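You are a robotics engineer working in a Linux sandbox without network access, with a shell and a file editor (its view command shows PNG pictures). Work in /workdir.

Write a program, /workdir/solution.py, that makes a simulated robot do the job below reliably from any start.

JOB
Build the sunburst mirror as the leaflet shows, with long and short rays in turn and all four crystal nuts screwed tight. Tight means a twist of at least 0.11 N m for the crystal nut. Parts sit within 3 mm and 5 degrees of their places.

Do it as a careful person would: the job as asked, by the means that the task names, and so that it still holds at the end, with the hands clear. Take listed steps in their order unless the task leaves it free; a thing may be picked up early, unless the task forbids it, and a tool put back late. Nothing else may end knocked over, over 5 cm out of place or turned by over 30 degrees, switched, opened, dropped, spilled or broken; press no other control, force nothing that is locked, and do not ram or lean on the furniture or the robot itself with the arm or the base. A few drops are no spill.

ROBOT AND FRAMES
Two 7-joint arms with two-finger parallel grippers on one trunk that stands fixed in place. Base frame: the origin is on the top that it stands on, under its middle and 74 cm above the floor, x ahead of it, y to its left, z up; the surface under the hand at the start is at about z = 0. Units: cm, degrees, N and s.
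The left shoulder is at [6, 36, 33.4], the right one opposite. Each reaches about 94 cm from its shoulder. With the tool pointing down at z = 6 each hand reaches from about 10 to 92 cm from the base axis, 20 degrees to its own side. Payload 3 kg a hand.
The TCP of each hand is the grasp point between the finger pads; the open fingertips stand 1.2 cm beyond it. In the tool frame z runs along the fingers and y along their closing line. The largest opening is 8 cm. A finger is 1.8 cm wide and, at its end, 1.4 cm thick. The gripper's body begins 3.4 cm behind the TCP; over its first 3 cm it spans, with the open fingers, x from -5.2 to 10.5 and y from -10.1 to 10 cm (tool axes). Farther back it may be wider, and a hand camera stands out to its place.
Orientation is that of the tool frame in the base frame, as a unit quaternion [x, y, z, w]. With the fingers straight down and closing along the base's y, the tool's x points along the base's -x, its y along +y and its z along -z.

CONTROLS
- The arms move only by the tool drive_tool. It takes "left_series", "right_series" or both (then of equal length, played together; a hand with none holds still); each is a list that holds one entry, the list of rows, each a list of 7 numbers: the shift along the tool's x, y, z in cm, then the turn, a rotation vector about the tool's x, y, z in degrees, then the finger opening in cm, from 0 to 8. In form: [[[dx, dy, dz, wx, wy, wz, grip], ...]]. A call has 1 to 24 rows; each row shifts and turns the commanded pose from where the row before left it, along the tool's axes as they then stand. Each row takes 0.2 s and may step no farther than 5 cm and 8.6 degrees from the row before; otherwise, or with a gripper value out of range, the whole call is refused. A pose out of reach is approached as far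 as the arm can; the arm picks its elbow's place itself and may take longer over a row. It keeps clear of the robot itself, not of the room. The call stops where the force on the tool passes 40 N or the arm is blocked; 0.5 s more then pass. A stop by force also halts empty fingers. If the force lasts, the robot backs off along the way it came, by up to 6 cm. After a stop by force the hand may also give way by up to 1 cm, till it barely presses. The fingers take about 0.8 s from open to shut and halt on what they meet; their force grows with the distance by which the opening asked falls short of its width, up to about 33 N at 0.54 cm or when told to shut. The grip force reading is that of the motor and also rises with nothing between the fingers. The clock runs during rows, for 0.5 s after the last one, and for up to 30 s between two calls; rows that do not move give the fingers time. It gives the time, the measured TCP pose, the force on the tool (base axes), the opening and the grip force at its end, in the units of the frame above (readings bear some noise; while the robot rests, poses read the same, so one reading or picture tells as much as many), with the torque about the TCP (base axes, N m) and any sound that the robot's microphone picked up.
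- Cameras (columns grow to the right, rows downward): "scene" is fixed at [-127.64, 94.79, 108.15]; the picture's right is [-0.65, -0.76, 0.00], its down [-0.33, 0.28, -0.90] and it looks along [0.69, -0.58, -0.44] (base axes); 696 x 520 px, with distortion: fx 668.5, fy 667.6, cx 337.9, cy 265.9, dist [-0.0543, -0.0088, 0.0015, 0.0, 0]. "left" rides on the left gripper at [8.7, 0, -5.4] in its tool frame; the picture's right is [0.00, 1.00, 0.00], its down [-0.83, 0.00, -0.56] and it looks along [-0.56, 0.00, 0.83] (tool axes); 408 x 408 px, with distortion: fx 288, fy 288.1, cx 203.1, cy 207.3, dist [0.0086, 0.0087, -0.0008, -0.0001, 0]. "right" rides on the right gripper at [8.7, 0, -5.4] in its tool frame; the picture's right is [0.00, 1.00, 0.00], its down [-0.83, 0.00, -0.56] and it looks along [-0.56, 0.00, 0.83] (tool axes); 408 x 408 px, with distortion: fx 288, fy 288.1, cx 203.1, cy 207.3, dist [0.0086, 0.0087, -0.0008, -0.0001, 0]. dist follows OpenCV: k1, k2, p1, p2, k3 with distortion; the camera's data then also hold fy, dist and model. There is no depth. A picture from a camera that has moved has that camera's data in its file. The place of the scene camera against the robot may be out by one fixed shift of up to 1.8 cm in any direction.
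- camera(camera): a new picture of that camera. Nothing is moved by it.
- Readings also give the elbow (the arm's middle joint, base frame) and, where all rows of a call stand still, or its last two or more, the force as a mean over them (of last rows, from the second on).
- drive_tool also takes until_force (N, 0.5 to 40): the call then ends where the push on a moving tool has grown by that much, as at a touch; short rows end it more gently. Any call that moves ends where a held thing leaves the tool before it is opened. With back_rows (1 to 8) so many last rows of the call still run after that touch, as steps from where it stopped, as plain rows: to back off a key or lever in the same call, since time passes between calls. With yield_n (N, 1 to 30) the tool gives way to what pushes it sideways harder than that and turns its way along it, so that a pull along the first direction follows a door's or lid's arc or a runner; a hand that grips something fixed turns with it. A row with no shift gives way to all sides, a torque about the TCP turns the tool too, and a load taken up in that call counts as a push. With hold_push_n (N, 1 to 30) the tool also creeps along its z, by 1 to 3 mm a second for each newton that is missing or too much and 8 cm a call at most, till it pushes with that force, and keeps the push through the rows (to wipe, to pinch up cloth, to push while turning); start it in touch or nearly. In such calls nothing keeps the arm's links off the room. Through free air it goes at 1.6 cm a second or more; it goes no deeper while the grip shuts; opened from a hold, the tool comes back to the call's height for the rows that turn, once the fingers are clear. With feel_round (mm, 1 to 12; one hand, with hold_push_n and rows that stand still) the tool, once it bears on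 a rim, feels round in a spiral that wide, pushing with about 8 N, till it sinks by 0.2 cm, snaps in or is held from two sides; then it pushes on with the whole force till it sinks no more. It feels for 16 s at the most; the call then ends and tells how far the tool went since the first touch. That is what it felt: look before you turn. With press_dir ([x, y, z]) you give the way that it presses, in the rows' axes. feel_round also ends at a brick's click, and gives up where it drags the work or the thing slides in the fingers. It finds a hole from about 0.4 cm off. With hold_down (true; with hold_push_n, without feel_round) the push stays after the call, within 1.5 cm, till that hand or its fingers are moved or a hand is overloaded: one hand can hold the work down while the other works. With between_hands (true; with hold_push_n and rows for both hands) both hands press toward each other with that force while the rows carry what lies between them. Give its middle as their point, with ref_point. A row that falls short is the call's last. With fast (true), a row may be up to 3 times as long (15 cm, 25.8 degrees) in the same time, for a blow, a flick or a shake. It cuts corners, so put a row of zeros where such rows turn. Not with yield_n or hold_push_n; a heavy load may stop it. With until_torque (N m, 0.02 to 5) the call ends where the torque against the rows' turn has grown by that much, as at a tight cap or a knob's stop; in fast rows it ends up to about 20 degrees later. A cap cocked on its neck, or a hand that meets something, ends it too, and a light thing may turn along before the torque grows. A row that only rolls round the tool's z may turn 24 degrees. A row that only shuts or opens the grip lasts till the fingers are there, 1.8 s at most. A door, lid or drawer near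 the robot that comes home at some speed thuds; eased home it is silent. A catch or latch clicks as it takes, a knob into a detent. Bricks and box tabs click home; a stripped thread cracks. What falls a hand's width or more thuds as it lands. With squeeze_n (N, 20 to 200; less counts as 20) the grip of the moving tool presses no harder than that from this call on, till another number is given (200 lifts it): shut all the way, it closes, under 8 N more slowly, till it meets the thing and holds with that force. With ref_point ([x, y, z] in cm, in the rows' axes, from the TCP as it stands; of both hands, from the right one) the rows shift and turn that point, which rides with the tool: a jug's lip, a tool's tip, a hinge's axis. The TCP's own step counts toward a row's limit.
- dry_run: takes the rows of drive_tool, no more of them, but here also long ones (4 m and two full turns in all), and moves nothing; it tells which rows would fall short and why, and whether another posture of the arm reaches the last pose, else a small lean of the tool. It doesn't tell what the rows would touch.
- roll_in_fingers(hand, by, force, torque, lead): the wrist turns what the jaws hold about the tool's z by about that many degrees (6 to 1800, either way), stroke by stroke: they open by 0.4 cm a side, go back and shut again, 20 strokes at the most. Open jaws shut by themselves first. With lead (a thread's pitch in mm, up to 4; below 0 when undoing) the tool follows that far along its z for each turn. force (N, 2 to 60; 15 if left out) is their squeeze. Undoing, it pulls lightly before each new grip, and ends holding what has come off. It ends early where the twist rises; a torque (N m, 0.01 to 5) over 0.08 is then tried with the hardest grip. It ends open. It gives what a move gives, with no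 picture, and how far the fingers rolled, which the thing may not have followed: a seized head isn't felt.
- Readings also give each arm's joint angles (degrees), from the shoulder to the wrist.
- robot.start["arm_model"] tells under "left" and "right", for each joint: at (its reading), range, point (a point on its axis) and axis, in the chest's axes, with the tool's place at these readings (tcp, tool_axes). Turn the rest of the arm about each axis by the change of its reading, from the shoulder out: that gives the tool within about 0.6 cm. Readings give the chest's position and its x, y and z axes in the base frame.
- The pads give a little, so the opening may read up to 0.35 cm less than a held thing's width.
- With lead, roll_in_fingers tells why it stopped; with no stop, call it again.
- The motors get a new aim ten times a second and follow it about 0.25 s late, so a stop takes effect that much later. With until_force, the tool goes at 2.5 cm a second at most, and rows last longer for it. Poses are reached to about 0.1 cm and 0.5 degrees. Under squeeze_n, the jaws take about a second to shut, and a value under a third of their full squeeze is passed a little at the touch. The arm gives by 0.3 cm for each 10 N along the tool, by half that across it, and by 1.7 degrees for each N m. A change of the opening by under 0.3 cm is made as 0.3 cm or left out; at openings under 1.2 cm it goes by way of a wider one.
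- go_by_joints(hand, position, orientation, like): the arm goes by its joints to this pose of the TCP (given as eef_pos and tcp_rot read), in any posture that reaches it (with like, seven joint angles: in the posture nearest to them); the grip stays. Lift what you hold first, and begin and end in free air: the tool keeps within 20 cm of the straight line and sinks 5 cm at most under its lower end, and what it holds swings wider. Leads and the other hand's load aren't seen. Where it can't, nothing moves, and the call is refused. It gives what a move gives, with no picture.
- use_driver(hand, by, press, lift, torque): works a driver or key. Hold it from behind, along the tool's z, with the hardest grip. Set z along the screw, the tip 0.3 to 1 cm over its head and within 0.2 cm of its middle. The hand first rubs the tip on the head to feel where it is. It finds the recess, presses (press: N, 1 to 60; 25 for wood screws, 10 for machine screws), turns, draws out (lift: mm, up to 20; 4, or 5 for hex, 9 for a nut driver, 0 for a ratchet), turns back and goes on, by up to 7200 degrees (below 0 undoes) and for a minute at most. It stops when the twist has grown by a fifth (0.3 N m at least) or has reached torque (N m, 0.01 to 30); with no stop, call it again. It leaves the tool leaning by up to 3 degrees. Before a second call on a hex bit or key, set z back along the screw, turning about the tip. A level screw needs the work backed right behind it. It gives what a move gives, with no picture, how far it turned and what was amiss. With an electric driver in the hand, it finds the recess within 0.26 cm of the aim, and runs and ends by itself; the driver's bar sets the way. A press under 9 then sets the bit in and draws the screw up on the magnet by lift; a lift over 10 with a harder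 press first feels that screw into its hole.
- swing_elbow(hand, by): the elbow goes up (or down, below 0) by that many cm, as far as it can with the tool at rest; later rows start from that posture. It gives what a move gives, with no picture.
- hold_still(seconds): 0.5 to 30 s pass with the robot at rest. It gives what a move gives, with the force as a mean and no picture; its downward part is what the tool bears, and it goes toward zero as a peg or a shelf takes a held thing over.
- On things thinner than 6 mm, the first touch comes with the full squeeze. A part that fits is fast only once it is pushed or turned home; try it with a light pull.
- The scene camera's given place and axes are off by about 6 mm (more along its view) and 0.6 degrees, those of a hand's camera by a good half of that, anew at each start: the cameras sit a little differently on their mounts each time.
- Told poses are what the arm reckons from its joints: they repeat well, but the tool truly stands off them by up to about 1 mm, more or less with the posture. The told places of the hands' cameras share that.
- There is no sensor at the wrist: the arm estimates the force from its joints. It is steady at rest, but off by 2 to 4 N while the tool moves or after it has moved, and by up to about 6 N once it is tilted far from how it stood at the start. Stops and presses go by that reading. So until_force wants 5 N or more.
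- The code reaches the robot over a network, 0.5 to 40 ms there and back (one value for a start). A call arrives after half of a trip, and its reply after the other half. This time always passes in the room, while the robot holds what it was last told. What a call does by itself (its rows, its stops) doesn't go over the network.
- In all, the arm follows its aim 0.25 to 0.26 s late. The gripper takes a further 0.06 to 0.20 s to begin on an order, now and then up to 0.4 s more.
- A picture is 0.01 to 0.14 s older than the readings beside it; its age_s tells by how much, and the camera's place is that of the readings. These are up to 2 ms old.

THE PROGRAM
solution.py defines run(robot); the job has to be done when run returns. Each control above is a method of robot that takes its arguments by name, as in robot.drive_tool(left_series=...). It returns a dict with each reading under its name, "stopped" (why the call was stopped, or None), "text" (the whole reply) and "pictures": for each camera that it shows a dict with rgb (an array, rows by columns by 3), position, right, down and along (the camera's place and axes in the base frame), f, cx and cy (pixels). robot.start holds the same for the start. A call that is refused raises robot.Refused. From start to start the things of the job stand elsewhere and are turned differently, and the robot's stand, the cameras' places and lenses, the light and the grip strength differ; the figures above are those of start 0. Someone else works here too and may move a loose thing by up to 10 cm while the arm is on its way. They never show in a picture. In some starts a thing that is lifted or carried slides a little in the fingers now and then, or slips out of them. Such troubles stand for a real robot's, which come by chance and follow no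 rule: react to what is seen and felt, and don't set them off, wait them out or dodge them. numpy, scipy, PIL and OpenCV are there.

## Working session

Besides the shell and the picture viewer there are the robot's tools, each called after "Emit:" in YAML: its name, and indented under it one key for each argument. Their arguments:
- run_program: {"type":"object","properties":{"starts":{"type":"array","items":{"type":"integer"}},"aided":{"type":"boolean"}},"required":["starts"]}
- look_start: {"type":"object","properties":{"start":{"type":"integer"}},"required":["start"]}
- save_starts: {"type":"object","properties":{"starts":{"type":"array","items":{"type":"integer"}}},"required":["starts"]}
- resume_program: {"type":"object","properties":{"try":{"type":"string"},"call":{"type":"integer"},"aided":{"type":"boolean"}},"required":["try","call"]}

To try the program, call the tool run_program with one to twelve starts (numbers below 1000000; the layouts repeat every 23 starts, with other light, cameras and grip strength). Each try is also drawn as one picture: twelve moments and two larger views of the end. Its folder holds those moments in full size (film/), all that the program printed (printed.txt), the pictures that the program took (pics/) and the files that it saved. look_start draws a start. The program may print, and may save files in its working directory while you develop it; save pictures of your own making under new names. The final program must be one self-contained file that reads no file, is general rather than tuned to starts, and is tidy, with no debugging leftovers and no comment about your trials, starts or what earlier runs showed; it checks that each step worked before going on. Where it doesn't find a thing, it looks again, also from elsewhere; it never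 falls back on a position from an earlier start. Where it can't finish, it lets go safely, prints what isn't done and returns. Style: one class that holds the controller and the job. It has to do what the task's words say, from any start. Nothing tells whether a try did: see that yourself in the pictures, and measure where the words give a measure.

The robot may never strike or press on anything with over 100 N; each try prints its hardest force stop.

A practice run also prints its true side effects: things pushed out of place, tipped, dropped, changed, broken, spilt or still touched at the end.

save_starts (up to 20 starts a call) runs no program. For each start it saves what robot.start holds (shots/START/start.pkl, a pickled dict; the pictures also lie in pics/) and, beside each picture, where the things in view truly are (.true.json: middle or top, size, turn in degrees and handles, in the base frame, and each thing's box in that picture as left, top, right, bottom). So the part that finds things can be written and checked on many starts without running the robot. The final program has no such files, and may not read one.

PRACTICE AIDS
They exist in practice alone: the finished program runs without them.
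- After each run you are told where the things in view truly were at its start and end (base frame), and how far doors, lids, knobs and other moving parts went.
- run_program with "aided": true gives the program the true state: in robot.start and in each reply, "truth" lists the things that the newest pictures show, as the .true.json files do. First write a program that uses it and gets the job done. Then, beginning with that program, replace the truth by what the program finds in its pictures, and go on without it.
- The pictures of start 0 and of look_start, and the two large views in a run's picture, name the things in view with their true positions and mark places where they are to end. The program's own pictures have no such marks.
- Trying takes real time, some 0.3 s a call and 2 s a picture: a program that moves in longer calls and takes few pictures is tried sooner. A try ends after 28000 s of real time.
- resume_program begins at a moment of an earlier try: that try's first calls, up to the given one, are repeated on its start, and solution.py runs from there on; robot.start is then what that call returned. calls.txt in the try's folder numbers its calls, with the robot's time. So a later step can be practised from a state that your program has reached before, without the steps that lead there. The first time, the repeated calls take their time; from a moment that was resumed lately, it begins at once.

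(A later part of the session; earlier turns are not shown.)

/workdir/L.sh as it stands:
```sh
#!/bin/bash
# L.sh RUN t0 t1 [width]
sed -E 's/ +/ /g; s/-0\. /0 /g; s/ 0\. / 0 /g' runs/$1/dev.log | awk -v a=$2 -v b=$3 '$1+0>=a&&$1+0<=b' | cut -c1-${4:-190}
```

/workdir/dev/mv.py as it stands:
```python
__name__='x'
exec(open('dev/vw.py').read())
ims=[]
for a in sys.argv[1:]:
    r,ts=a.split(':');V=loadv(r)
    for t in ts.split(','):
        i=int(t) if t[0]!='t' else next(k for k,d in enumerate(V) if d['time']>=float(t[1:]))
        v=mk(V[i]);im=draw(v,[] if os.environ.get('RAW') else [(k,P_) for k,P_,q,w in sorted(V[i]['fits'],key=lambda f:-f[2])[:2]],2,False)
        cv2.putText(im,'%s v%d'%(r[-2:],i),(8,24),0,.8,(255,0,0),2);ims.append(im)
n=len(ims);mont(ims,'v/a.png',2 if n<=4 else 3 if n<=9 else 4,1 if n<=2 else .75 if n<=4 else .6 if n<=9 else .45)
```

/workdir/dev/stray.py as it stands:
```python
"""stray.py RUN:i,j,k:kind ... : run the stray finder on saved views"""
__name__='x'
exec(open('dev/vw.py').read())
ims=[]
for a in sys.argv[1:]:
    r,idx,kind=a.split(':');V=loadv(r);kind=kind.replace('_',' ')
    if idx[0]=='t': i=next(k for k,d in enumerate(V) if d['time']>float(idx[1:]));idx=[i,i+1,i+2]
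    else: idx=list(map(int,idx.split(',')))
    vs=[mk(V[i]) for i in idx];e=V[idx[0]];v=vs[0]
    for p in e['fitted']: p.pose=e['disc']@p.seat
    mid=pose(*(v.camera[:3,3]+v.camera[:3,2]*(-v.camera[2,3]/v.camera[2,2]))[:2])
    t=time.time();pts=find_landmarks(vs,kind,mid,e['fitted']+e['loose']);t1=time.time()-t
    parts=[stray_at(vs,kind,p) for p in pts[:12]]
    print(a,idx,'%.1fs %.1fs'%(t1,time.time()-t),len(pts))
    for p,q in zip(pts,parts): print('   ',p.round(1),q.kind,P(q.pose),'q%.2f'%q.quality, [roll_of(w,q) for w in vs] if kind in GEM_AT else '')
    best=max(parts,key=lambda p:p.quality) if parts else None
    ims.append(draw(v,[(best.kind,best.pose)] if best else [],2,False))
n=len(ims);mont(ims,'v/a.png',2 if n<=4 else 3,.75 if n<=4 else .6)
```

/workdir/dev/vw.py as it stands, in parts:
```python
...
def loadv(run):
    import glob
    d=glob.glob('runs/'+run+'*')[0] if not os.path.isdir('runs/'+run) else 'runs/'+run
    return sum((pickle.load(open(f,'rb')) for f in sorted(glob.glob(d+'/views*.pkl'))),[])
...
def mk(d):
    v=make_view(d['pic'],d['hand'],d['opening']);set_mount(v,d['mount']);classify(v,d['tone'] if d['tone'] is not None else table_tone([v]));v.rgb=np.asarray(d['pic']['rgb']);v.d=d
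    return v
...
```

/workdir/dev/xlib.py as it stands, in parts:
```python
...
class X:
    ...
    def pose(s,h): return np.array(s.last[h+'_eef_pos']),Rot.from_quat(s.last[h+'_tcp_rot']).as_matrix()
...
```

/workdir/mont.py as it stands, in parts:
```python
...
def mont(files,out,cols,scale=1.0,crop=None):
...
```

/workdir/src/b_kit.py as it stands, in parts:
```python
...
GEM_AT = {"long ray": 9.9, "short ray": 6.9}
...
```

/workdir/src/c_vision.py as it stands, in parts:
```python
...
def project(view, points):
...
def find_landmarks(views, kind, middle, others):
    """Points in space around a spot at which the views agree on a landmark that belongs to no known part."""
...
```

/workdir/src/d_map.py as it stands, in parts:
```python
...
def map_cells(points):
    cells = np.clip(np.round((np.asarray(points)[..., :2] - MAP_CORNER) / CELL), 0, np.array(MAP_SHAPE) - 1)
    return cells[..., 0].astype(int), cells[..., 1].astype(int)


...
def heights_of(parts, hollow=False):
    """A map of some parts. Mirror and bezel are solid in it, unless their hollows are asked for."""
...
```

```bash
cd /workdir && export OMP_NUM_THREADS=1; for a in "028_start109 614 760" "028_start118 1229 1420" "028_start129 1882 1960" "028_start127 1500 1733"; do echo == $a; ./L.sh $a 120 | grep -E "DROP|FOUND|PARK|dismiss|<close_on|draw_out|find_disc|<rise|close_on" | head -24; done; RAW=1 python dev/mv.py 028_start109:81 028_start118:176 028_start129:241 028_start127:191 028_start123:150 028_start117:175
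```

```text
== 028_start109 614 760
 614.2 DROP (48.68,36.93,1.66 y24.5 t31.7)
 630.6 FOUND lying nut (45.85,40.64,0.05 y154.5 t0.0) disc (19.78,20.09,0.05 y149.8 t0.0)
 648.8 close_on lying nut(45.81,40.65,-0.07 y155.0 t0.0) (-0.15,0.26,1.40 y-150.0 t0.0)
 654.7 PARK lying nut (0.00,0.30,-1.40 y150.0 t0.0) w2.15
 672.6 close_on lying nut(42.21,53.57,-0.06 y47.9 t0.0) (0.00,0.00,1.66 y0.0 t50.0)
 679.3 PARK nut (-0.58,0.00,-2.21 y25.1 t28.0) w2.08
 713.2 find_disc
 748.2 <find_disc None cpu93
== 028_start118 1229 1420
1229.6 DROP (39.21,-6.56,5.34 y69.5 t18.5)
1242.4 find_disc
1385.5 FOUND lying nut (42.30,-2.08,2.08 y74.7 t0.0) disc (2.18,-0.35,2.12 y16.8 t0.0)
1397.4 close_on lying nut(42.37,-2.12,1.96 y74.7 t0.0) (-0.60,0.00,1.40 y-90.0 t0.0)
1400.4 <close_on False cpu0
1401.5 dismiss lying nut(42.37,-2.12,1.96 y74.7 t0.0)
== 028_start129 1882 1960
1882.3 DROP (53.29,-3.99,5.03 y96.3 t15.5)
1894.9 find_disc
== 028_start127 1500 1733
1500.6 DROP (37.74,2.04,4.99 y55.9 t11.2)
1506.3 FOUND nut (35.33,5.52,0.00 y-0.7 t0.0) disc (3.49,11.39,0.03 y-59.5 t0.0)
1509.8 dismiss nut(35.33,5.52,0.00 y-0.7 t0.0)
1517.7 dismiss nut(35.33,5.57,0.00 y-0.2 t0.0)
1539.0 close_on lying nut(35.43,5.65,-0.27 y47.9 t0.0) (0.00,0.00,1.40 y0.0 t0.0)
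1542.2 <close_on False cpu0
1543.0 dismiss lying nut(35.43,5.65,-0.27 y47.9 t0.0)
1553.2 draw_out lying nut(35.32,5.60,-0.13 y-179.5 t0.0) (35.32,5.60,2.83 y57.7 t0.0) (-4.00,0.00,0.00 y0.0 t0.0)
1581.4 dismiss nut(31.73,5.58,0.00 y0.1 t0.0)
1592.7 dismiss nut(31.62,5.52,0.00 y-0.6 t0.0)
1604.4 <dismiss None cpu9
1617.1 close_on lying nut(31.61,5.66,-0.24 y101.7 t0.0) (0.00,0.00,1.40 y0.0 t0.0)
1623.4 PARK lying nut (-0.05,0.00,-1.46 y0.0 t0.0) w2.01
1633.1 close_on lying nut(20.82,0.99,-0.47 y42.7 t0.0) (0.00,0.00,1.66 y0.0 t50.0)
1640.2 PARK lying nut (0.06,0.00,-1.75 y0.0 t28.0) w1.98
1663.2 dismiss nut(23.43,3.48,0.00 y15.8 t0.0)
1679.2 dismiss nut(23.41,3.46,0.00 y3.0 t0.0)
1706.3 close_on lying nut(23.52,3.64,-0.25 y-14.4 t0.0) (-0.60,0.00,1.40 y90.0 t0.0)
1713.5 PARK lying nut (-0.02,-0.60,-1.60 y-90.0 t0.0) w2.01
1727.2 dismiss lying nut(18.79,2.48,0.00 y47.0 t0.0)
```

View /workdir/v/a.png

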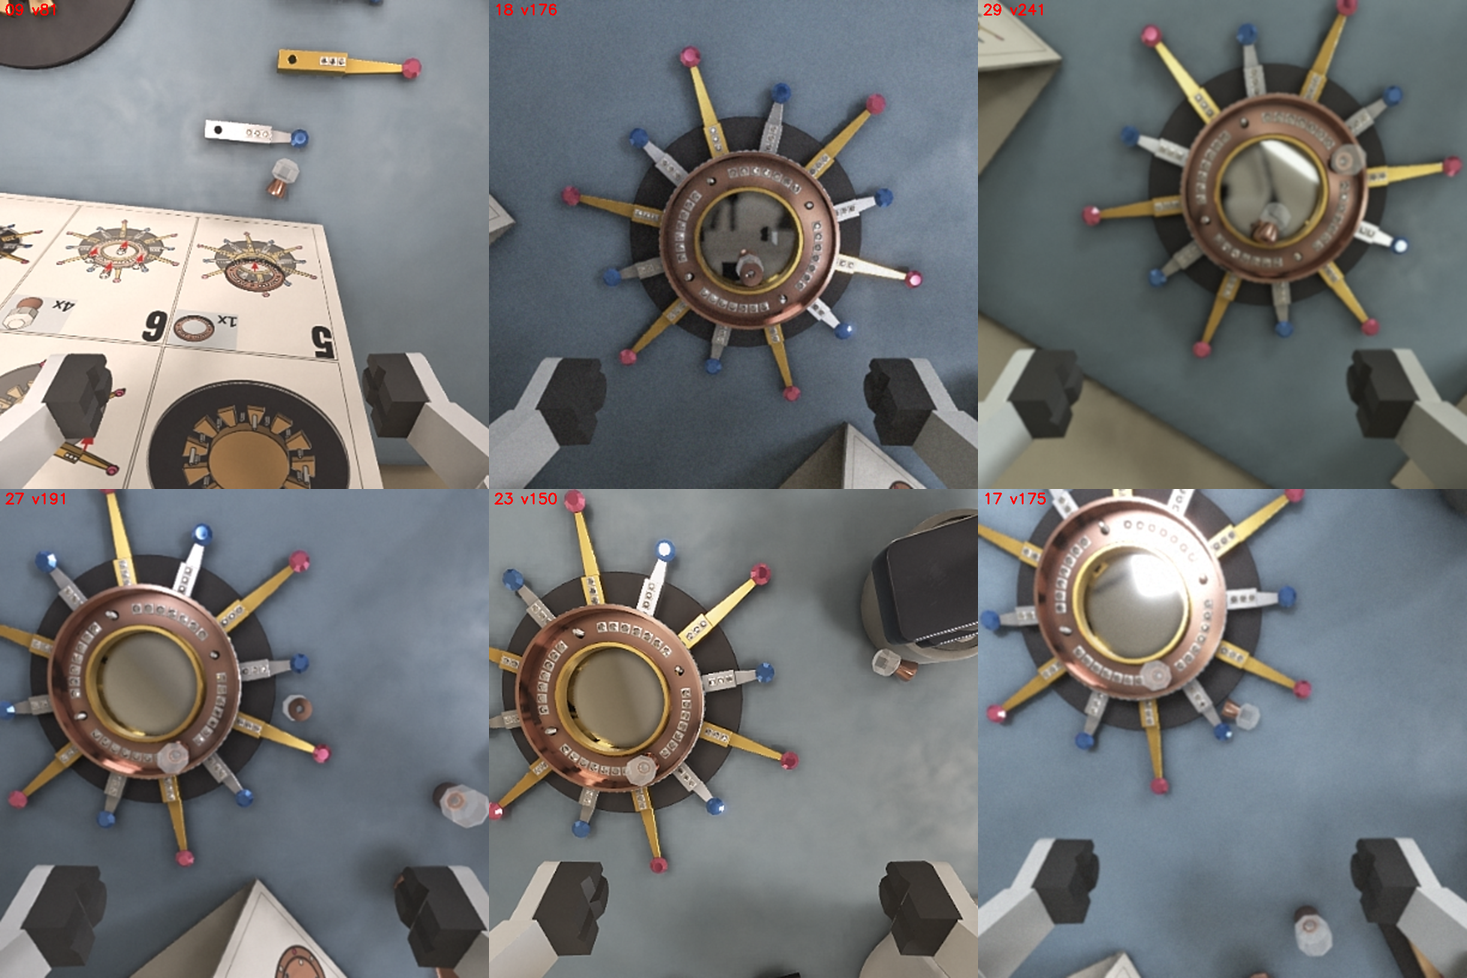

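```bash
cd /workdir && export OMP_NUM_THREADS=1; ./L.sh 028_start109 672 760 150 | grep -v " fit " | head -40; python dev/stray.py 028_start118:176,177,178:nut 028_start129:241,242,243:nut | cut -c1-90
```

```text
 672.6 .428 drive 5 (46.34,55.38,5.62 y25.9 t49.9) w3.17 F [4.4, 0.5, -1.7] T -0.04 q [ 39 5 106 -2 2] 
 672.6 recognise lying nut(42.18,53.35,0.00 y26.0 t0.0)
 672.6 look v87
 672.6 <recognise True cpu0
 672.6 close_on lying nut(42.21,53.57,-0.06 y47.9 t0.0) (0.00,0.00,1.66 y0.0 t50.0)
 674.0 .430 drive 4 (43.88,55.52,3.77 y48.2 t50.0) w3.17 F [4.9, 0.2, -2.2] T -0.2 q [ 38 3 113 10 9] 
 676.5 .431 drive 10 (42.24,53.55,1.56 y47.5 t50.1) w3.17 F [5.2, 1.7, -1.8] T 0.08 q [ 38 3 117 11 8] 
 677.8 .432 drive 2 (42.24,53.56,1.56 y47.5 t50.1) w2.08 F [5.4, 1.7, -1.7] T 0.07 q [ 38 3 117 11 8] 
 679.3 .433 drive 5 (44.62,56.17,4.55 y47.6 t50.0) w2.08 F [3.8, 0.5, -1.8] T 0.03 q [ 38 3 111 10 9] 
 679.3 PARK nut (-0.58,0.00,-2.21 y25.1 t28.0) w2.08
 679.3 park
 710.8 .434 drive 13 (44.64,56.20,1.55 y47.6 t49.9) w2.05 F [3.7, 0.4, -0.5] T -0.11 q [ 42 3 109 10 8] stopped in row 10 (left hand): the force on th
 711.9 .435 drive 2 (44.64,56.20,1.54 y47.6 t49.9) w3.17 F [3.6, 0.4, -0.9] T -0.11 q [ 42 3 109 10 8] 
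 713.2 .436 drive 4 (44.61,56.18,6.60 y47.6 t50.0) w3.17 F [4.1, 0.3, -1.8] T -0.11 q [ 36 2 111 10 9] 
 713.2 search (44.61,56.18,6.60 y47.6 t50.0)
 713.2 search_around (44.61,56.18,6.60 y47.6 t50.0)
 713.2 <search_around False cpu77
 713.2 find_disc
 746.7 .437 drive 15 (29.24,23.09,29.83 y-58.6 t25.0) w3.17 F [2.9, -1.5, 0.8] T -0.07 q [-39 27 155 3 -34] 
 748.2 .438 drive 2 (29.25,23.09,29.89 y-58.6 t24.9) w7.99 F [3.1, -1.1, 0.7] T 0.01 q [-39 27 154 3 -34] 
 748.2 look v88
 748.2 <find_disc None cpu93
 748.2 rise
 750.3 .440 drive 6 (45.35,14.10,32.94 y-29.1 t20.2) w7.99 F [2.9, -2.2, -0.5] T 0.12 q [ -5 32 121 2 -2] 
 751.2 .441 drive 2 (45.34,14.10,32.94 y-29.2 t20.2) w7.99 F [2.4, -2.2, -0.6] T 0.12 q [ -5 32 121 2 -2] 
 753.6 .442 go_by (38.57,51.43,31.00 y25.2 t27.0) w7.99 F [4.4, -0.5, -1.7] T 0.09 q [-14 2 135 1 -1] 
 755.8 .443 go_by (12.24,71.37,30.96 y80.3 t27.1) w7.99 F [1.7, -0.7, -0.8] T -0.12 q [-14 -3 135 0 1] 
 756.8 .444 hold_ (12.27,71.36,30.96 y80.0 t27.1) w7.99 F [1.9, -0.9, -0.6] T -0.13 q [-14 -3 135 0 1] 
 756.8 look v89
 758.4 .446 go_by (30.15,62.59,30.95 y48.1 t26.9) w7.99 F [1.9, -0.2, -1.1] T 0.06 q [-14 -1 135 0 0] 
 759.4 .447 hold_ (30.12,62.66,31.05 y47.9 t26.9) w7.99 F [1.6, -0.6, -1.7] T 0.05 q [-14 -1 135 0 0] 
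 759.4 look v90
028_start118:176,177,178:nut [176, 177, 178] 1.4s 9.1s 30
    [ 48.2 -17.6   1.1] lying nut (48.33,-17.70,0.21 y-44.9 t0.0) q0.49 
    [40.4 -1.1  2.8] nut (40.35,-1.22,0.61 y0.2 t0.7) q0.47 
    [41.2  8.9  1.1] lying nut (41.19,8.93,0.21 y75.5 t0.0) q0.46 
    [ 40.6 -12.7   1.1] lying nut (40.54,-12.54,0.14 y-91.5 t0.0) q0.53 
    [33.6 -7.2  4.2] lying nut (33.67,-7.24,3.19 y-150.8 t0.0) q0.55 
    [ 40.4 -16.2   1.1] lying nut (40.39,-16.30,-0.17 y-74.5 t0.0) q0.38 
    [42.1 -2.1  3.5] lying nut (42.28,-2.06,2.12 y150.2 t0.0) q0.79 
    [ 51.5 -10.6   1.1] lying nut (51.56,-10.52,-0.07 y-14.6 t0.0) q0.58 
    [29.7 -9.3  1.4] nut (29.81,-9.22,-0.58 y33.7 t0.6) q0.29 
    [ 32.7 -11.2   1.4] nut (32.54,-11.28,-0.68 y26.9 t0.8) q0.30 
    [29.7 -5.6  1.1] lying nut (29.73,-5.48,-0.09 y-62.3 t0.0) q0.35 
    [30.4  0.1  1.1] lying nut (30.23,0.13,0.03 y75.4 t0.0) q-0.03 
028_start129:241,242,243:nut [241, 242, 243] 1.2s 9.5s 30
    [51.6  0.8  5.3] lying nut (51.78,0.90,4.24 y-178.8 t0.0) q0.54 
    [65.7  2.5  1.1] lying nut (65.87,2.62,-0.03 y32.7 t0.0) q0.29 
    [58.8 -3.3  1.8] lying nut (58.92,-3.13,0.64 y-29.1 t0.0) q0.48 
    [ 53.3 -13.2   1.1] lying nut (53.49,-13.36,-0.03 y-103.9 t0.0) q0.11 
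    [56.7  5.   2.5] lying nut (56.64,5.00,1.33 y44.7 t0.0) q0.52 
    [44.5 -6.7  2.1] nut (44.72,-6.78,0.12 y13.2 t0.5) q0.43 
    [62.5 -4.8  1.1] lying nut (62.59,-4.82,-0.42 y-28.9 t0.0) q0.31 
    [50.7 -3.3  1.8] lying nut (50.69,-3.26,0.92 y32.2 t0.0) q0.35 
    [41.6 -9.3  1.4] nut (41.50,-9.55,-0.73 y0.2 t0.7) q0.08 
    [52.7 -9.3  1.8] lying nut (52.83,-9.31,0.51 y-68.9 t0.0) q0.47 
    [ 60.8 -12.3   1.1] lying nut (61.05,-12.14,0.14 y-55.5 t0.0) q0.30 
    [ 45.2 -10.7   1.4] nut (45.17,-10.73,-0.64 y14.0 t0.6) q0.15 
```

```bash
cd /workdir && export OMP_NUM_THREADS=1; cat > /tmp/t.py <<'E'
__name__='x'
exec(open('dev/vw.py').read())
ims=[]
for r,idx,xy in (('028_start129',(241,242,243),(52.6,.5)),('028_start118',(176,177,178),(42.2,-2.1))):
    V=loadv(r);vs=[mk(V[i]) for i in idx];e=V[idx[-1]]
    for p in e['fitted']: p.pose=e['disc']@p.seat
    pts=find_landmarks(vs,'nut',pose(*xy),e['fitted']+e['loose']);rays=heights_of([p for p in e['fitted']+e['loose'] if p.kind in GEM_AT])
    print([(n,p.round(1).tolist()) for n,p in enumerate(pts) if np.hypot(*(p[:2]-xy))<3],[n for n,p in enumerate(pts) if p[2]>rays[map_cells(p)]+.9])
    for v in vs:
        u=project(v,[*xy,3.3]).astype(int);c=lambda a:cv2.resize(a[u[1]-40:u[1]+40,u[0]-40:u[0]+40],None,fx=4,fy=4,interpolation=cv2.INTER_CUBIC)
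        ims+=[c(v.rgb),c(np.uint8(np.dstack([v.maps['warm'],v.maps['pale'],v.maps['pale']])*255))]
mont(ims,'v/a.png',6,.8)
E
python /tmp/t.py; ./L.sh 028_start127 1500 1733 120 | grep -E "look v|dismiss|close_on" | awk '/look/{l=$3;next}{print l,$0}' | head; ./L.sh 028_start118 1392 1402 260 | grep -v " fit"
```

```text
[(0, [51.6, 0.9, 5.3]), (12, [50.0, 1.9, 1.8]), (21, [53.0, -1.6, 4.2])] [0, 7, 11, 12, 13, 14, 17, 18, 19, 21, 22, 23, 24, 28, 29]
[(2, [40.3, -1.1, 2.8]), (8, [42.1, -2.4, 5.3])] [2, 6, 8, 9, 10, 11, 12, 13, 14, 15, 16, 17, 20, 22, 29]
v192 1509.8 dismiss nut(35.33,5.52,0.00 y-0.7 t0.0)
v194 1517.7 dismiss nut(35.33,5.57,0.00 y-0.2 t0.0)
v198 1539.0 close_on lying nut(35.43,5.65,-0.27 y47.9 t0.0) (0.00,0.00,1.40 y0.0 t0.0)
v198 1542.2 <close_on False cpu0
v198 1543.0 dismiss lying nut(35.43,5.65,-0.27 y47.9 t0.0)
v204 1581.4 dismiss nut(31.73,5.58,0.00 y0.1 t0.0)
v207 1592.7 dismiss nut(31.62,5.52,0.00 y-0.6 t0.0)
v210 1604.4 <dismiss None cpu9
v211 1617.1 close_on lying nut(31.61,5.66,-0.24 y101.7 t0.0) (0.00,0.00,1.40 y0.0 t0.0)
v212 1633.1 close_on lying nut(20.82,0.99,-0.47 y42.7 t0.0) (0.00,0.00,1.66 y0.0 t50.0)
1395.5 .897 drive 2 (38.03,1.65,21.97 y9.6 t24.8) w3.22 F [2.3, 1.4, 1.0] T 0.09 q [ 13 37 121 7 34] 
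1397.4 .898 drive 6 (42.04,-2.58,9.49 y-15.4 t0.6) w3.22 F [1.1, -0.3, 1.1] T 0.03 q [ 18 23 139 -14 68] 
1397.4 recognise lying nut(42.30,-2.08,2.08 y74.7 t0.0)
1397.4 look v210
1397.4 <recognise True cpu0
1397.4 close_on lying nut(42.37,-2.12,1.96 y74.7 t0.0) (-0.60,0.00,1.40 y-90.0 t0.0)
1398.4 .900 drive 2 (42.33,-2.75,6.70 y-15.4 t0.4) w4.42 F [0.2, -0.2, -0.6] T 0.08 q [ 22 19 138 -19 72] 
1400.4 .901 drive 10 (42.21,-2.67,4.68 y-15.3 t0.1) w4.42 F [0.8, 1.4, 2.3] T 0.06 q [ 25 17 137 -21 73] stopped in row 7 (right hand): the force on the tool changed by as much as was asked; the commanded pose now lies on the row's line, as far along as the to
1400.4 <close_on False cpu0
1401.5 .902 drive 3 (42.21,-2.81,9.36 y-15.4 t0.1) w4.42 F [1.2, 0.1, 1.0] T 0.0 q [ 18 22 139 -15 69] 
1401.5 dismiss lying nut(42.37,-2.12,1.96 y74.7 t0.0)
1401.5 search (42.37,-2.12,1.96 y74.7 t0.0)
1401.5 search_around (42.37,-2.12,1.96 y74.7 t0.0)
```

View /workdir/v/a.png

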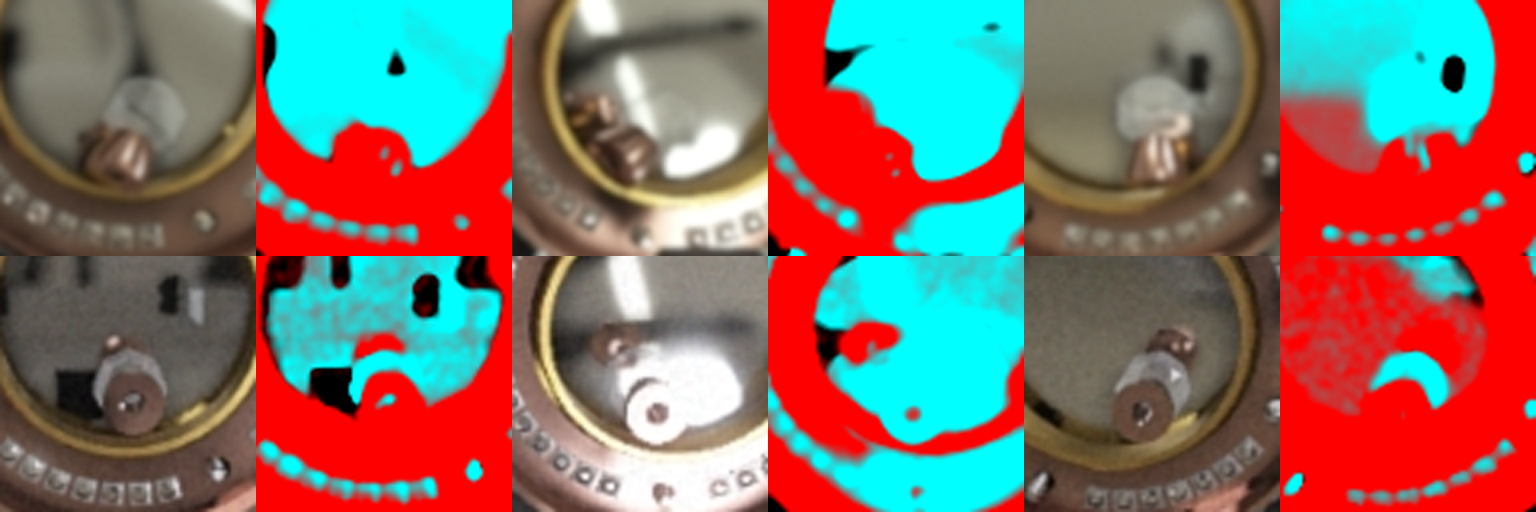

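```bash
cd /workdir && wc -l src/*.py && cat ed.py && sed -n 1,420p src/f_job.py
```

```text
    94 src/a_geometry.py
   175 src/b_kit.py
   510 src/c_vision.py
   111 src/d_map.py
   122 src/e_arm.py
  1157 src/f_job.py
  2169 total
"""tiny editing helper"""
import re
def rep(f,a,b,n=1):
    f='src/'+{'a':'a_geometry','b':'b_kit','c':'c_vision','d':'d_map','e':'e_arm','f':'f_job'}[f]+'.py';s=open(f).read()
    assert s.count(a)>=1 and (n==0 or s.count(a)==n),(s.count(a),a[:60]);open(f,'w').write(s.replace(a,b))
def fn(f,name,new):
    """replace a function or method by new text"""
    f='src/'+{'a':'a_geometry','b':'b_kit','c':'c_vision','d':'d_map','e':'e_arm','f':'f_job'}[f]+'.py';s=open(f).read()
    m=re.search(r'^( *)def %s\(.*?(?=^\1[^ \n]|^[^ \n]|\Z)'%name,s,re.S|re.M);assert m,name
    old=m.group(0);tail=old[len(old.rstrip('\n')):]
    open(f,'w').write(s[:m.start()]+(new.strip('\n')+tail if new.strip() else '')+s[m.end():])

# ------------------------------------------------------------------- the job

APPROACH_OPENING = {"long ray": 2.4, "short ray": 2.4, "mirror": 1.4, "bezel": 1.5, "nut": 3.4, "lying nut": 3.2,
                    "disc": 2.0}
HELD_WIDTHS = {"long ray": [(0.97, 1.63)], "short ray": [(0.97, 1.63)], "mirror": [(0.05, 0.68)],
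               "bezel": [(0.07, 0.73)], "nut": [(1.72, 2.3)], "lying nut": [(1.8, 2.28), (2.9, 3.3)]}
SEAT_SLACK = {"long ray": 0.35, "short ray": 0.35, "mirror": 0.35, "bezel": 0.3, "nut": 0.09}
SURVEY = [(36, bearing, 31, 27) for bearing in (-80, -48, -16, 16, 48, 78)] + [
    (52, bearing, 34, 15) for bearing in (70, 42, 14, -14, -42, -68)]
WORK_ROOM, WORK_RADIUS = 18.5, (41.5, 58.0)
HOVER, CARRY = 6.0, 1.0
CRAMPED, NO_GRASP = 75.0, 300.0    # the costs of a part that can hardly be gripped, and not at all
HUB_CLEARANCE = pose(x=0.12)    # a ray passes the hub's edge this far out
RAY_GRIP = 3.05    # how far from its hole a ray is held
NUT_GRIP = 2.9    # height of the TCP above a nut's foot
LOOSE_TURNS = 5    # these leave a nut just above the bezel, which one tight nut alone would tip up
TWIST = 0.16    # N m; the nuts count as tight from 0.11


def opening_for(kind, grasp):
    """How far the fingers open for a grasp. A lying nut is wider from end to end."""
    return APPROACH_OPENING[kind] + 1.2 * abs(grasp[0, 1]) * (kind == "lying nut")


def leaning(kind, spot, pitch, roll=0):
    """A grasp with the hand leaning, and its fingers as low as if it stood upright."""
    lean = pose(pitch=pitch, roll=roll)
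    return raised(spot, -1.2 - carry(lean, hand_points(APPROACH_OPENING[kind])[:18])[:, 2].min()) @ lean


RIGHTING_LEAN, RIGHTED_LEAN = 50, -28
RIGHTING_GRASP = leaning("lying nut", pose(z=1.4), RIGHTING_LEAN)


def plan_righting(nut):
    """Restate a lying nut's grip, so that the hand leans the other way to put it down.

    That stands the nut up; one whose cone pointed upward is laid flat first.
    """
    crystal = carry(nut.grip, [0, 0, NUT_FLAT]) * [1, 0, 1]
    if nut.tip > 20:
        nut.grip = pose(*crystal, pitch=-max(RIGHTED_LEAN, RIGHTING_LEAN - nut.tip)) @ pose(z=-NUT_FLAT)
    else:
        nut.kind = "nut"
        nut.grip = pose(*crystal, pitch=-max(RIGHTED_LEAN, RIGHTING_LEAN - 100 - nut.tip)) @ pose(z=-NUT_MIDDLE, yaw=22.5)
    nut.tip = 0


def grasps(kind):
    """Ways to hold a part, as (cost, the hand's pose in the part's frame)."""
    leans = [(pitch, 0) for pitch in (0, 12, 22, 32, -12)]
    if kind in GEM_AT:
        spots = [(0, pose(RAY_GRIP, 0, 1.5)), (50, pose(1.5, 0, 1.5)), (60, pose(0, 0, 1.5))]
        leans += [(pitch, roll) for pitch in (0, 12, 22, 32) for roll in (-7, 7, -13, 13)]
    elif kind == "nut":
        spots = [(0, pose(z=NUT_GRIP, yaw=22.5 + angle)) for angle in range(0, 360, 45)]
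        leans += [(-21, 0), (-28, 0), (42, 0)]
    elif kind == "lying nut":
        spots = [(20 + abs(wrap(angle, 90)), pose(yaw=angle) @ pose(0, 0.6 * np.sin(np.radians(angle)), 1.4))
                 for angle in range(0, 360, 30)]
        leans += [(-24, 0)]
    else:
        radius, z, angles = {"mirror": ((RIM_INNER + RIM_OUTER) / 2, 1.85, range(0, 360, 30)),
                             "bezel": ((WALL_INNER + WALL_OUTER) / 2, 2.0, np.add(STUD_ANGLES, 45))}[kind]
        spots = [(0, pose(yaw=angle) @ pose(radius, 0, z, side)) for angle in angles for side in (90, -90)]
    return [(0, RIGHTING_GRASP)] * (kind == "lying nut") + [
        (cost + abs(pitch) + 2.5 * abs(roll), leaning(kind, spot, pitch, roll))
        for (cost, spot), (pitch, roll) in itertools.product(spots, leans)]


def holds_well(part):
    """Whether a part sits in the hand so that it can be put in."""
    hand = np.linalg.inv(part.grip)
    return (not part.stray and tilt_of(hand) < (4 if part.kind == "nut" else 15)
            and (part.kind not in GEM_AT or hand[0, 3] > RAY_GRIP - 0.7))


def hugging(start, path, heights, points):
    """A path on which points of the hand keep close to the table, and rise only where there is something to clear."""
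    swept = np.array([carry(place, points) for place in path])
    levels = np.array([place[2, 3] for place in path])
    needs = levels + (np.maximum(heights[map_cells(swept)] + 0.5, CARRY) - swept[..., 2]).max(1)
    needs[[0, -1]] = np.maximum(needs, levels)[[0, -1]]
    apart = abs(np.subtract.outer(range(len(path)), range(len(path))))
    low = [raised(place, lift) for place, lift in zip(path, (needs - 0.5 * (apart - 3).clip(0)).max(1) - levels)]
    return straight(start, low[0]) + low[1:] + straight(low[-1], path[-1])


def seats(kind):
    """Where parts of a kind belong, as poses in the disc's frame."""
    if kind in GEM_AT:
        first = 0 if kind == "long ray" else 30
        return [pose(yaw=angle) @ pose(PIN_CIRCLE, 0, PLATE_TOP) for angle in range(first, 360, 60)]
    if kind == "mirror":
        return [pose(z=HUB_TOP, yaw=angle) for angle in range(0, 360, 15)]
    if kind == "bezel":
        return [pose(z=HUB_TOP + FLANGE_TOP, yaw=angle) for angle in range(0, 360, 90)]
    return [raised(stud_at(angle), HUB_TOP + FLANGE_TOP + BEZEL_FLOOR) for angle in STUD_ANGLES]


class SunburstBuilder:
    """Drives the robot through the job and keeps track of where the parts are."""

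    def __init__(self, robot):
        self.robot = robot
        self.reading = robot.start
        self.arms = {side: arm_model(robot.start, side) for side in ("left", "right")}
        self.side = "right"         # the working arm
        self.opening = 8.0          # what its fingers were last told
        self.mount = np.eye(4)      # its camera's true pose against the told one
        self.tone = None            # the table's colour in that camera
        self.ground = None          # heights of all that is no part of the kit
        self.overlooked = []        # kinds that the survey found too few of, so that it may have mapped one
        self.disc = None
        self.spot = None            # where the disc is to stand for the work
        self.loose = []             # parts on the table
        self.fitted = []            # parts on the disc; .seat is their pose in its frame
        self.held = None            # the part in the hand; .grip is its pose in the hand's frame
        self.missed = []            # poses that the arm set out for in vain
        self.mirages = []           # finds that did not stand a closer look

    # -------------------------------------------------------------- moving

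    @property
    def arm(self):
        return self.arms[self.side]

    @property
    def hand(self):
        tool = pose(*self.reading[self.side + "_eef_pos"])
        tool[:3, :3] = Rotation.from_quat(self.reading[self.side + "_tcp_rot"]).as_matrix()
        return tool @ HAND_TO_TOOL

    @property
    def joints(self):
        return self.reading[self.side + "_joint angles"]

    @property
    def contorted(self):
        """Whether the elbow has swung far to the side, or the wrist has flipped over."""
        return abs(self.joints[2]) > 45 or abs(self.joints[4]) > 80

    @property
    def width(self):
        return self.reading[self.side + "_width"]

    @property
    def slipped(self):
        """Whether the fingers have closed on the place of the part that they held."""
        return self.held is not None and self.width < 0.4 * self.held.width

    def call(self, control, **arguments):
        self.reading = getattr(self.robot, control)(**arguments)

    def drive(self, path, stride=4.5, rests=1, **options):
        """Run along a path of close poses. False if the move was stopped or fell far short."""
        stops = [self.hand]
        for behind, place, ahead in zip(stops + path, path, path[1:] + [None]):
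            if (ahead is None or not is_near(stops[-1], ahead, stride, 8.4)
                    or np.linalg.norm((behind - 2 * place + ahead)[:3, 3]) > 0.8):
                stops.append(place)
        stops += stops[-1:] * rests
        for first in range(0, len(stops) - 1, 24):
            self.call("drive_tool", **self.series(stops[first:first + 25]), **options)
            if self.reading["stopped"] or self.slipped or not is_near(self.hand, stops[first:first + 25][-1], 2.5, 8):
                return False
        return True

    def series(self, stops):
        """The rows that lead the working hand from pose to pose, as an argument of the controls."""
        tools = [place @ HAND_TO_TOOL for place in stops]
        return {self.side + "_series": [[[*map(float, offset(*step)), self.opening] for step in zip(tools, tools[1:])]]}

    def move(self, goal, stride=4.5, **options):
        return self.drive(straight(self.hand, goal, min(1.0, stride / 2)), stride, **options)

    def lower(self, goal, stride=0.4):
        """Move gently to a pose. False if something was touched on the way."""
        return self.move(goal, stride, until_force=7.0)

    def haul(self, goal):
        """Drag a load to a pose, going on after a jolt. False if it is stuck."""
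        before = self.hand
        while not self.move(goal, 0.8, until_force=22.0):
            if distance(self.hand, goal) > distance(before, goal) - 0.2:
                return False
            before = self.hand
        return True

    def set_fingers(self, opening):
        self.opening = float(opening)
        self.drive([self.hand])

    def jump(self, goal):
        """Go by the joints to a pose well above the table, with the elbow upright. False if the robot refuses."""
        joints = solve_joints(self.arm, goal)
        try:
            self.call("go_by_joints", hand=self.side, position=goal[:3, 3].tolist(),
                      orientation=Rotation.from_matrix((goal @ HAND_TO_TOOL)[:3, :3]).as_quat().tolist(),
                      **({} if joints is None else {"like": joints.tolist()}))
        except self.robot.Refused:
            return False
        return True

    def assembly(self):
        for part in self.fitted:
            part.pose = self.disc.pose @ part.seat
        return [self.disc] + self.fitted

    def obstacles(self, left_out=()):
        """The map of all but some parts. Only for a stray part may the fingers reach into others."""
        parts = heights_of(without(self.loose + self.assembly(), *left_out), any(part.stray for part in left_out))
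        return np.maximum(grown(self.ground, 0.5), grown(parts, 0.25))

    def is_free(self, path, heights, opening, cargo=()):
        """Whether the arm can take all poses of a path without its hand or cargo touching anything."""
        points = np.vstack([hand_points(opening), np.reshape(cargo, (-1, 3))])
        swept = np.array([np.vstack([carry(place, points), wrist_points(self.arm, place)]) for place in path])
        below = heights[map_cells(swept)]
        if ((swept[..., 2] < below + 0.3) & (below > 0)).any() or swept[..., 2].min() < -0.1:
            return False
        return all(solve_joints(self.arm, place) is not None or is_near(place, self.hand, 4, 15)
                   for place in path[::-2] + path[:1])

    def cargo(self):
        """Points under the held part; a stray one may hang lower than is known."""
        return carry(self.held.grip, underside(self.held.kind) - [0, 0, CARRY * self.held.stray]) if self.held else ()

    def reaches(self, path):
        """Whether the robot's own check of its joints and its body lets the arm follow a path."""
        stops = [self.hand] + path[::-(len(path) // 20 + 1)][::-1]
        return "short" not in self.robot.dry_run(**self.series(stops))["text"]

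    def ways(self, goal):
        """Paths to a pose: the lowest and shortest first, then some by way of random stops."""
        start, end = polar(self.arm, self.hand), polar(self.arm, goal)
        wrist = -self.arm.sense * self.joints[6]
        start[3] = wrist + wrap(start[3] - wrist)
        hanging = -(self.cargo() @ self.hand[2, :3]).min() if self.held else 1.8
        bands = [(0, 99), (34, 99), (34, 44)] + [(radius, radius) for radius in (36, 44, 52, 60, 68)]
        for z, (near, far) in itertools.product((0, 4.2, 6.5, 9, 14, 22), bands):
            vias = [np.r_[np.clip(stop[0], near, far), stop[1], max(stop[2], z + hanging), stop[3:]]
                    for stop in (start, end)]
            lifts = [np.r_[stop[:2], via[2:]] for stop, via in zip((start, end), vias)] if z < 9 else vias
            yield swing(self.arm, [start, lifts[0], *vias, lifts[1], end]) or [goal]
        dice = np.random.default_rng(len(self.missed))
        for top in np.linspace(8, 32, 250):
            lifts = [stop + [0, 0, dice.uniform(0, 5), 0, 0, 0] for stop in (start, end)]
            vias = [np.r_[dice.uniform(32, 60), stop[1] + dice.normal(0, 15), hanging + dice.uniform(4.2, top),
                          stop[3] * dice.uniform() + dice.normal(0, 40), stop[4:] * dice.uniform()]
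                    for stop in (start, end)]
            yield swing(self.arm, [start, lifts[0], *vias, lifts[1], end])

    def route(self, goal, *onward):
        """A free way to a pose from which the arm can go on straight to further poses, or None.

        A part is carried close to the table where that can be done.
        """
        heights, cargo, start, low = self.obstacles(), self.cargo(), self.hand, []
        if not self.is_free([goal], heights, self.width, cargo):
            return None
        if self.held:
            points = np.vstack([hand_points(self.width), cargo])
            low = [hugging(start, path, heights, points) for path in itertools.islice(self.ways(goal), 8)]
            low = sorted((path for path in low if max(place[2, 3] for place in path) < 14),
                         key=lambda path: sum(place[2, 3] for place in path))
        free = (path for path in itertools.chain(low, self.ways(goal))
                if self.is_free([place for place in path[2:] if not is_near(levelled(place), levelled(start), 0.05, 0.5)]
                                or [goal], heights, self.width, cargo))
        return next((path for path in itertools.islice(free, 3) if self.reaches(path + through(goal, *onward))), None)

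    def follow(self, path):
        """Drive along a route. If the arm can't get to its end, it backs off."""
        behind, goal = [self.hand] + path, path[-1]
        if self.drive(path, 2.5 if self.held else 4.5) and (is_near(self.hand, goal, 0.4, 2) or self.move(goal)):
            return True
        if not self.slipped:
            self.missed.append(goal)
            reached = np.argmin([np.linalg.norm(offset(self.hand, place) * [3, 3, 3, 1, 1, 1]) for place in behind])
            self.drive(behind[max(0, reached - 8):reached + 1][::-1])
        return False

    def was_missed(self, goal):
        return any(is_near(goal, other, 1, 5) for other in self.missed)

    def approach(self, options, opening=None):
        """Go to the first goal that can be reached, and return its label; None if there is none.

        Each option is a label, a goal in free air and the poses that the hand is to take after it.
        """
        if opening is not None and opening != self.opening:
            self.set_fingers(opening)
        self.right_elbow()
        untried = (option for option in options if not self.was_missed(option[1]))
        for label, *poses in itertools.islice(untried, 10):
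            path = None if self.slipped else self.route(*poses)
            if path is not None and self.follow(path):
                return label
        return None

    def rise(self):
        """Lift the empty hand high above the table and set the elbow upright. False if there is no way."""
        bearing = np.clip(polar(self.arm, self.hand)[1], -70, 70)
        for part, (radius, pitch) in itertools.product((1, 0.5, 0), ((45, 20), (38, 20), (50, -28))):
            path = self.route(from_polar(self.arm, radius, bearing * part, 33, 0, pitch))
            if path is not None and self.follow(path) and (not self.contorted or self.jump(self.hand)):
                return True
        return False

    def swing_round(self, radius, bearing, *rest):
        """From high above the table, go round the arm's base to a polar pose. False if the robot refuses."""
        start = polar(self.arm, self.hand)[1]
        return all(self.jump(from_polar(self.arm, radius, stop, *rest))
                   for stop in np.linspace(start, bearing, 2 + int(abs(bearing - start) / 90))[1:])

    def right_elbow(self):
        """Undo a sideways swing of the elbow."""
        _, lean, swung, *_ = self.joints
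        joints = solve_joints(self.arm, self.hand)
        if abs(swung) > 75:
            if not self.held:
                self.rise()
        elif abs(swung) > 30 and abs(lean) > 15 and joints is not None and (
                abs(joints[6] - self.arm.limits[6].mean()) < np.ptp(self.arm.limits[6]) / 2 - 5):
            self.call("swing_elbow", hand=self.side, by=30.0)

    # -------------------------------------------------------------- looking

    def look(self):
        view = make_view(self.robot.camera(camera=self.side)["pictures"][self.side], self.hand, self.width)
        set_mount(view, self.mount)
        classify(view, table_tone([view]) if self.tone is None else self.tone)
        return view

    def spot_disc(self, views):
        """The views that show the bare disc whole where it was last seen, each with the disc's pose."""
        fits = [(view, fit_rough(view, "disc", place, height_spread=1.0))
                for view in views for place in find_round(view, "disc")
                if (presence(view, new_part("disc", place)) or 0) > 0.35]
        sightings = [(view, levelled(fit.pose)) for view, fit in fits if fit.quality > 0.65]
        return [(view, place) for view, place in sightings if distance(place, sightings[-1][1]) < 1.5]

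    def choose_arm(self):
        """Find the disc from above. The arm nearest to it works, and the other is parked high up."""
        for self.side in self.arms:
            self.move(raised(self.hand, max(0, 32 - self.hand[2, 3])))
        for self.side in self.arms:
            self.jump(from_polar(self.arm, 34, 0, 45, 0, 25))
        for bearing, self.side in itertools.product((0, 25, 50), ("right", "left")):
            if bearing:
                self.jump(from_polar(self.arm, 34, self.arm.sense * bearing, 45, 0, 25))
            sightings = self.spot_disc([self.look()])
            if bearing:
                self.jump(from_polar(self.arm, 34, 0, 45, 0, 25))
            if sightings:
                worker, self.side = sorted(self.arms, key=lambda side: distance(self.arms[side].base, sightings[0][1]))
                self.jump(from_polar(self.arm, 32, 0, 62, 0, 25))
                self.side = worker
                return
        raise RuntimeError("the backing disc was not found")

    def sweep(self, twist=0.0):
        """Pictures of the whole table from above."""
        views = []
        self.set_fingers(8)
        for radius, bearing, z, pitch in SURVEY:
            if self.swing_round(radius, self.arm.sense * bearing, z, twist * (abs(bearing) < 60), pitch):
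                self.call("hold_still", seconds=0.5)
                views.append(self.look())
        self.swing_round(36, polar(self.arm, self.hand)[1], 31, 0, 27)
        return views

    def survey(self):
        """Find the disc and the loose parts, and map all else."""
        views = self.sweep()
        self.tone = table_tone(views)
        for view in views:
            classify(view, self.tone)
        sightings = self.spot_disc(views)
        if not sightings:
            raise RuntimeError("the backing disc was not found")
        seen_in = [view for view, _ in sightings]
        fit = calibrate(seen_in, sightings[0][1], self.mount)
        self.mount = fit.mount
        for view in views:
            set_mount(view, self.mount)
        self.disc = new_part("disc", orient_bare_disc(seen_in, levelled(fit.pose)))
        self.take_stock(views)
        if not self.all_known():
            views += self.sweep(40)
            self.take_stock(views)
        self.overlooked = list(filter(self.missing, KIT))
        self.ground = with_robot(carve_heights(views, self.loose + self.assembly()),
                                 [arm.base for arm in self.arms.values()])

    def missing(self, kind):
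        return KIT[kind] - sum(part.kind.endswith(kind) for part in self.loose + self.fitted + [self.held] if part)

    def all_known(self):
        return not any(map(self.missing, KIT))

    def mapped(self, part):
        """1 for a find on something mapped. A nut's look-alikes are taller, and so seem to lie a little aside."""
        room = room_around(self.ground > 0)[map_cells(footprint(part).mean(0))]
        return ramp(room, 2.0 if part.kind.endswith("nut") else CELL, 0)

    def doubt(self, part):
        """Below 0 for a find that can be trusted. Look-alikes lie far from the kit at first, and are mapped later."""
        if self.ground is None:
            foreign = max(0, distance(part.pose, self.disc.pose) - 55) / 60
        else:
            foreign = self.mapped(part) * (0.3 if part.kind in self.overlooked else 1) + 0.2 * self.strikes(part)
        perched = np.linalg.norm((footprint(part) - self.disc.pose[:3, 3])[:, :2], axis=1).min() < PLATE_RADIUS - 0.8
        return foreign + perched + (1.45 if part.kind == "nut" else 1.62) - part.quality - part.score

    def strikes(self, part):
        """How often a part was seen in the same place in vain."""
        return sum(other.kind == part.kind and distance(other.pose, part.pose) < 1.5 for other in self.mirages)
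```

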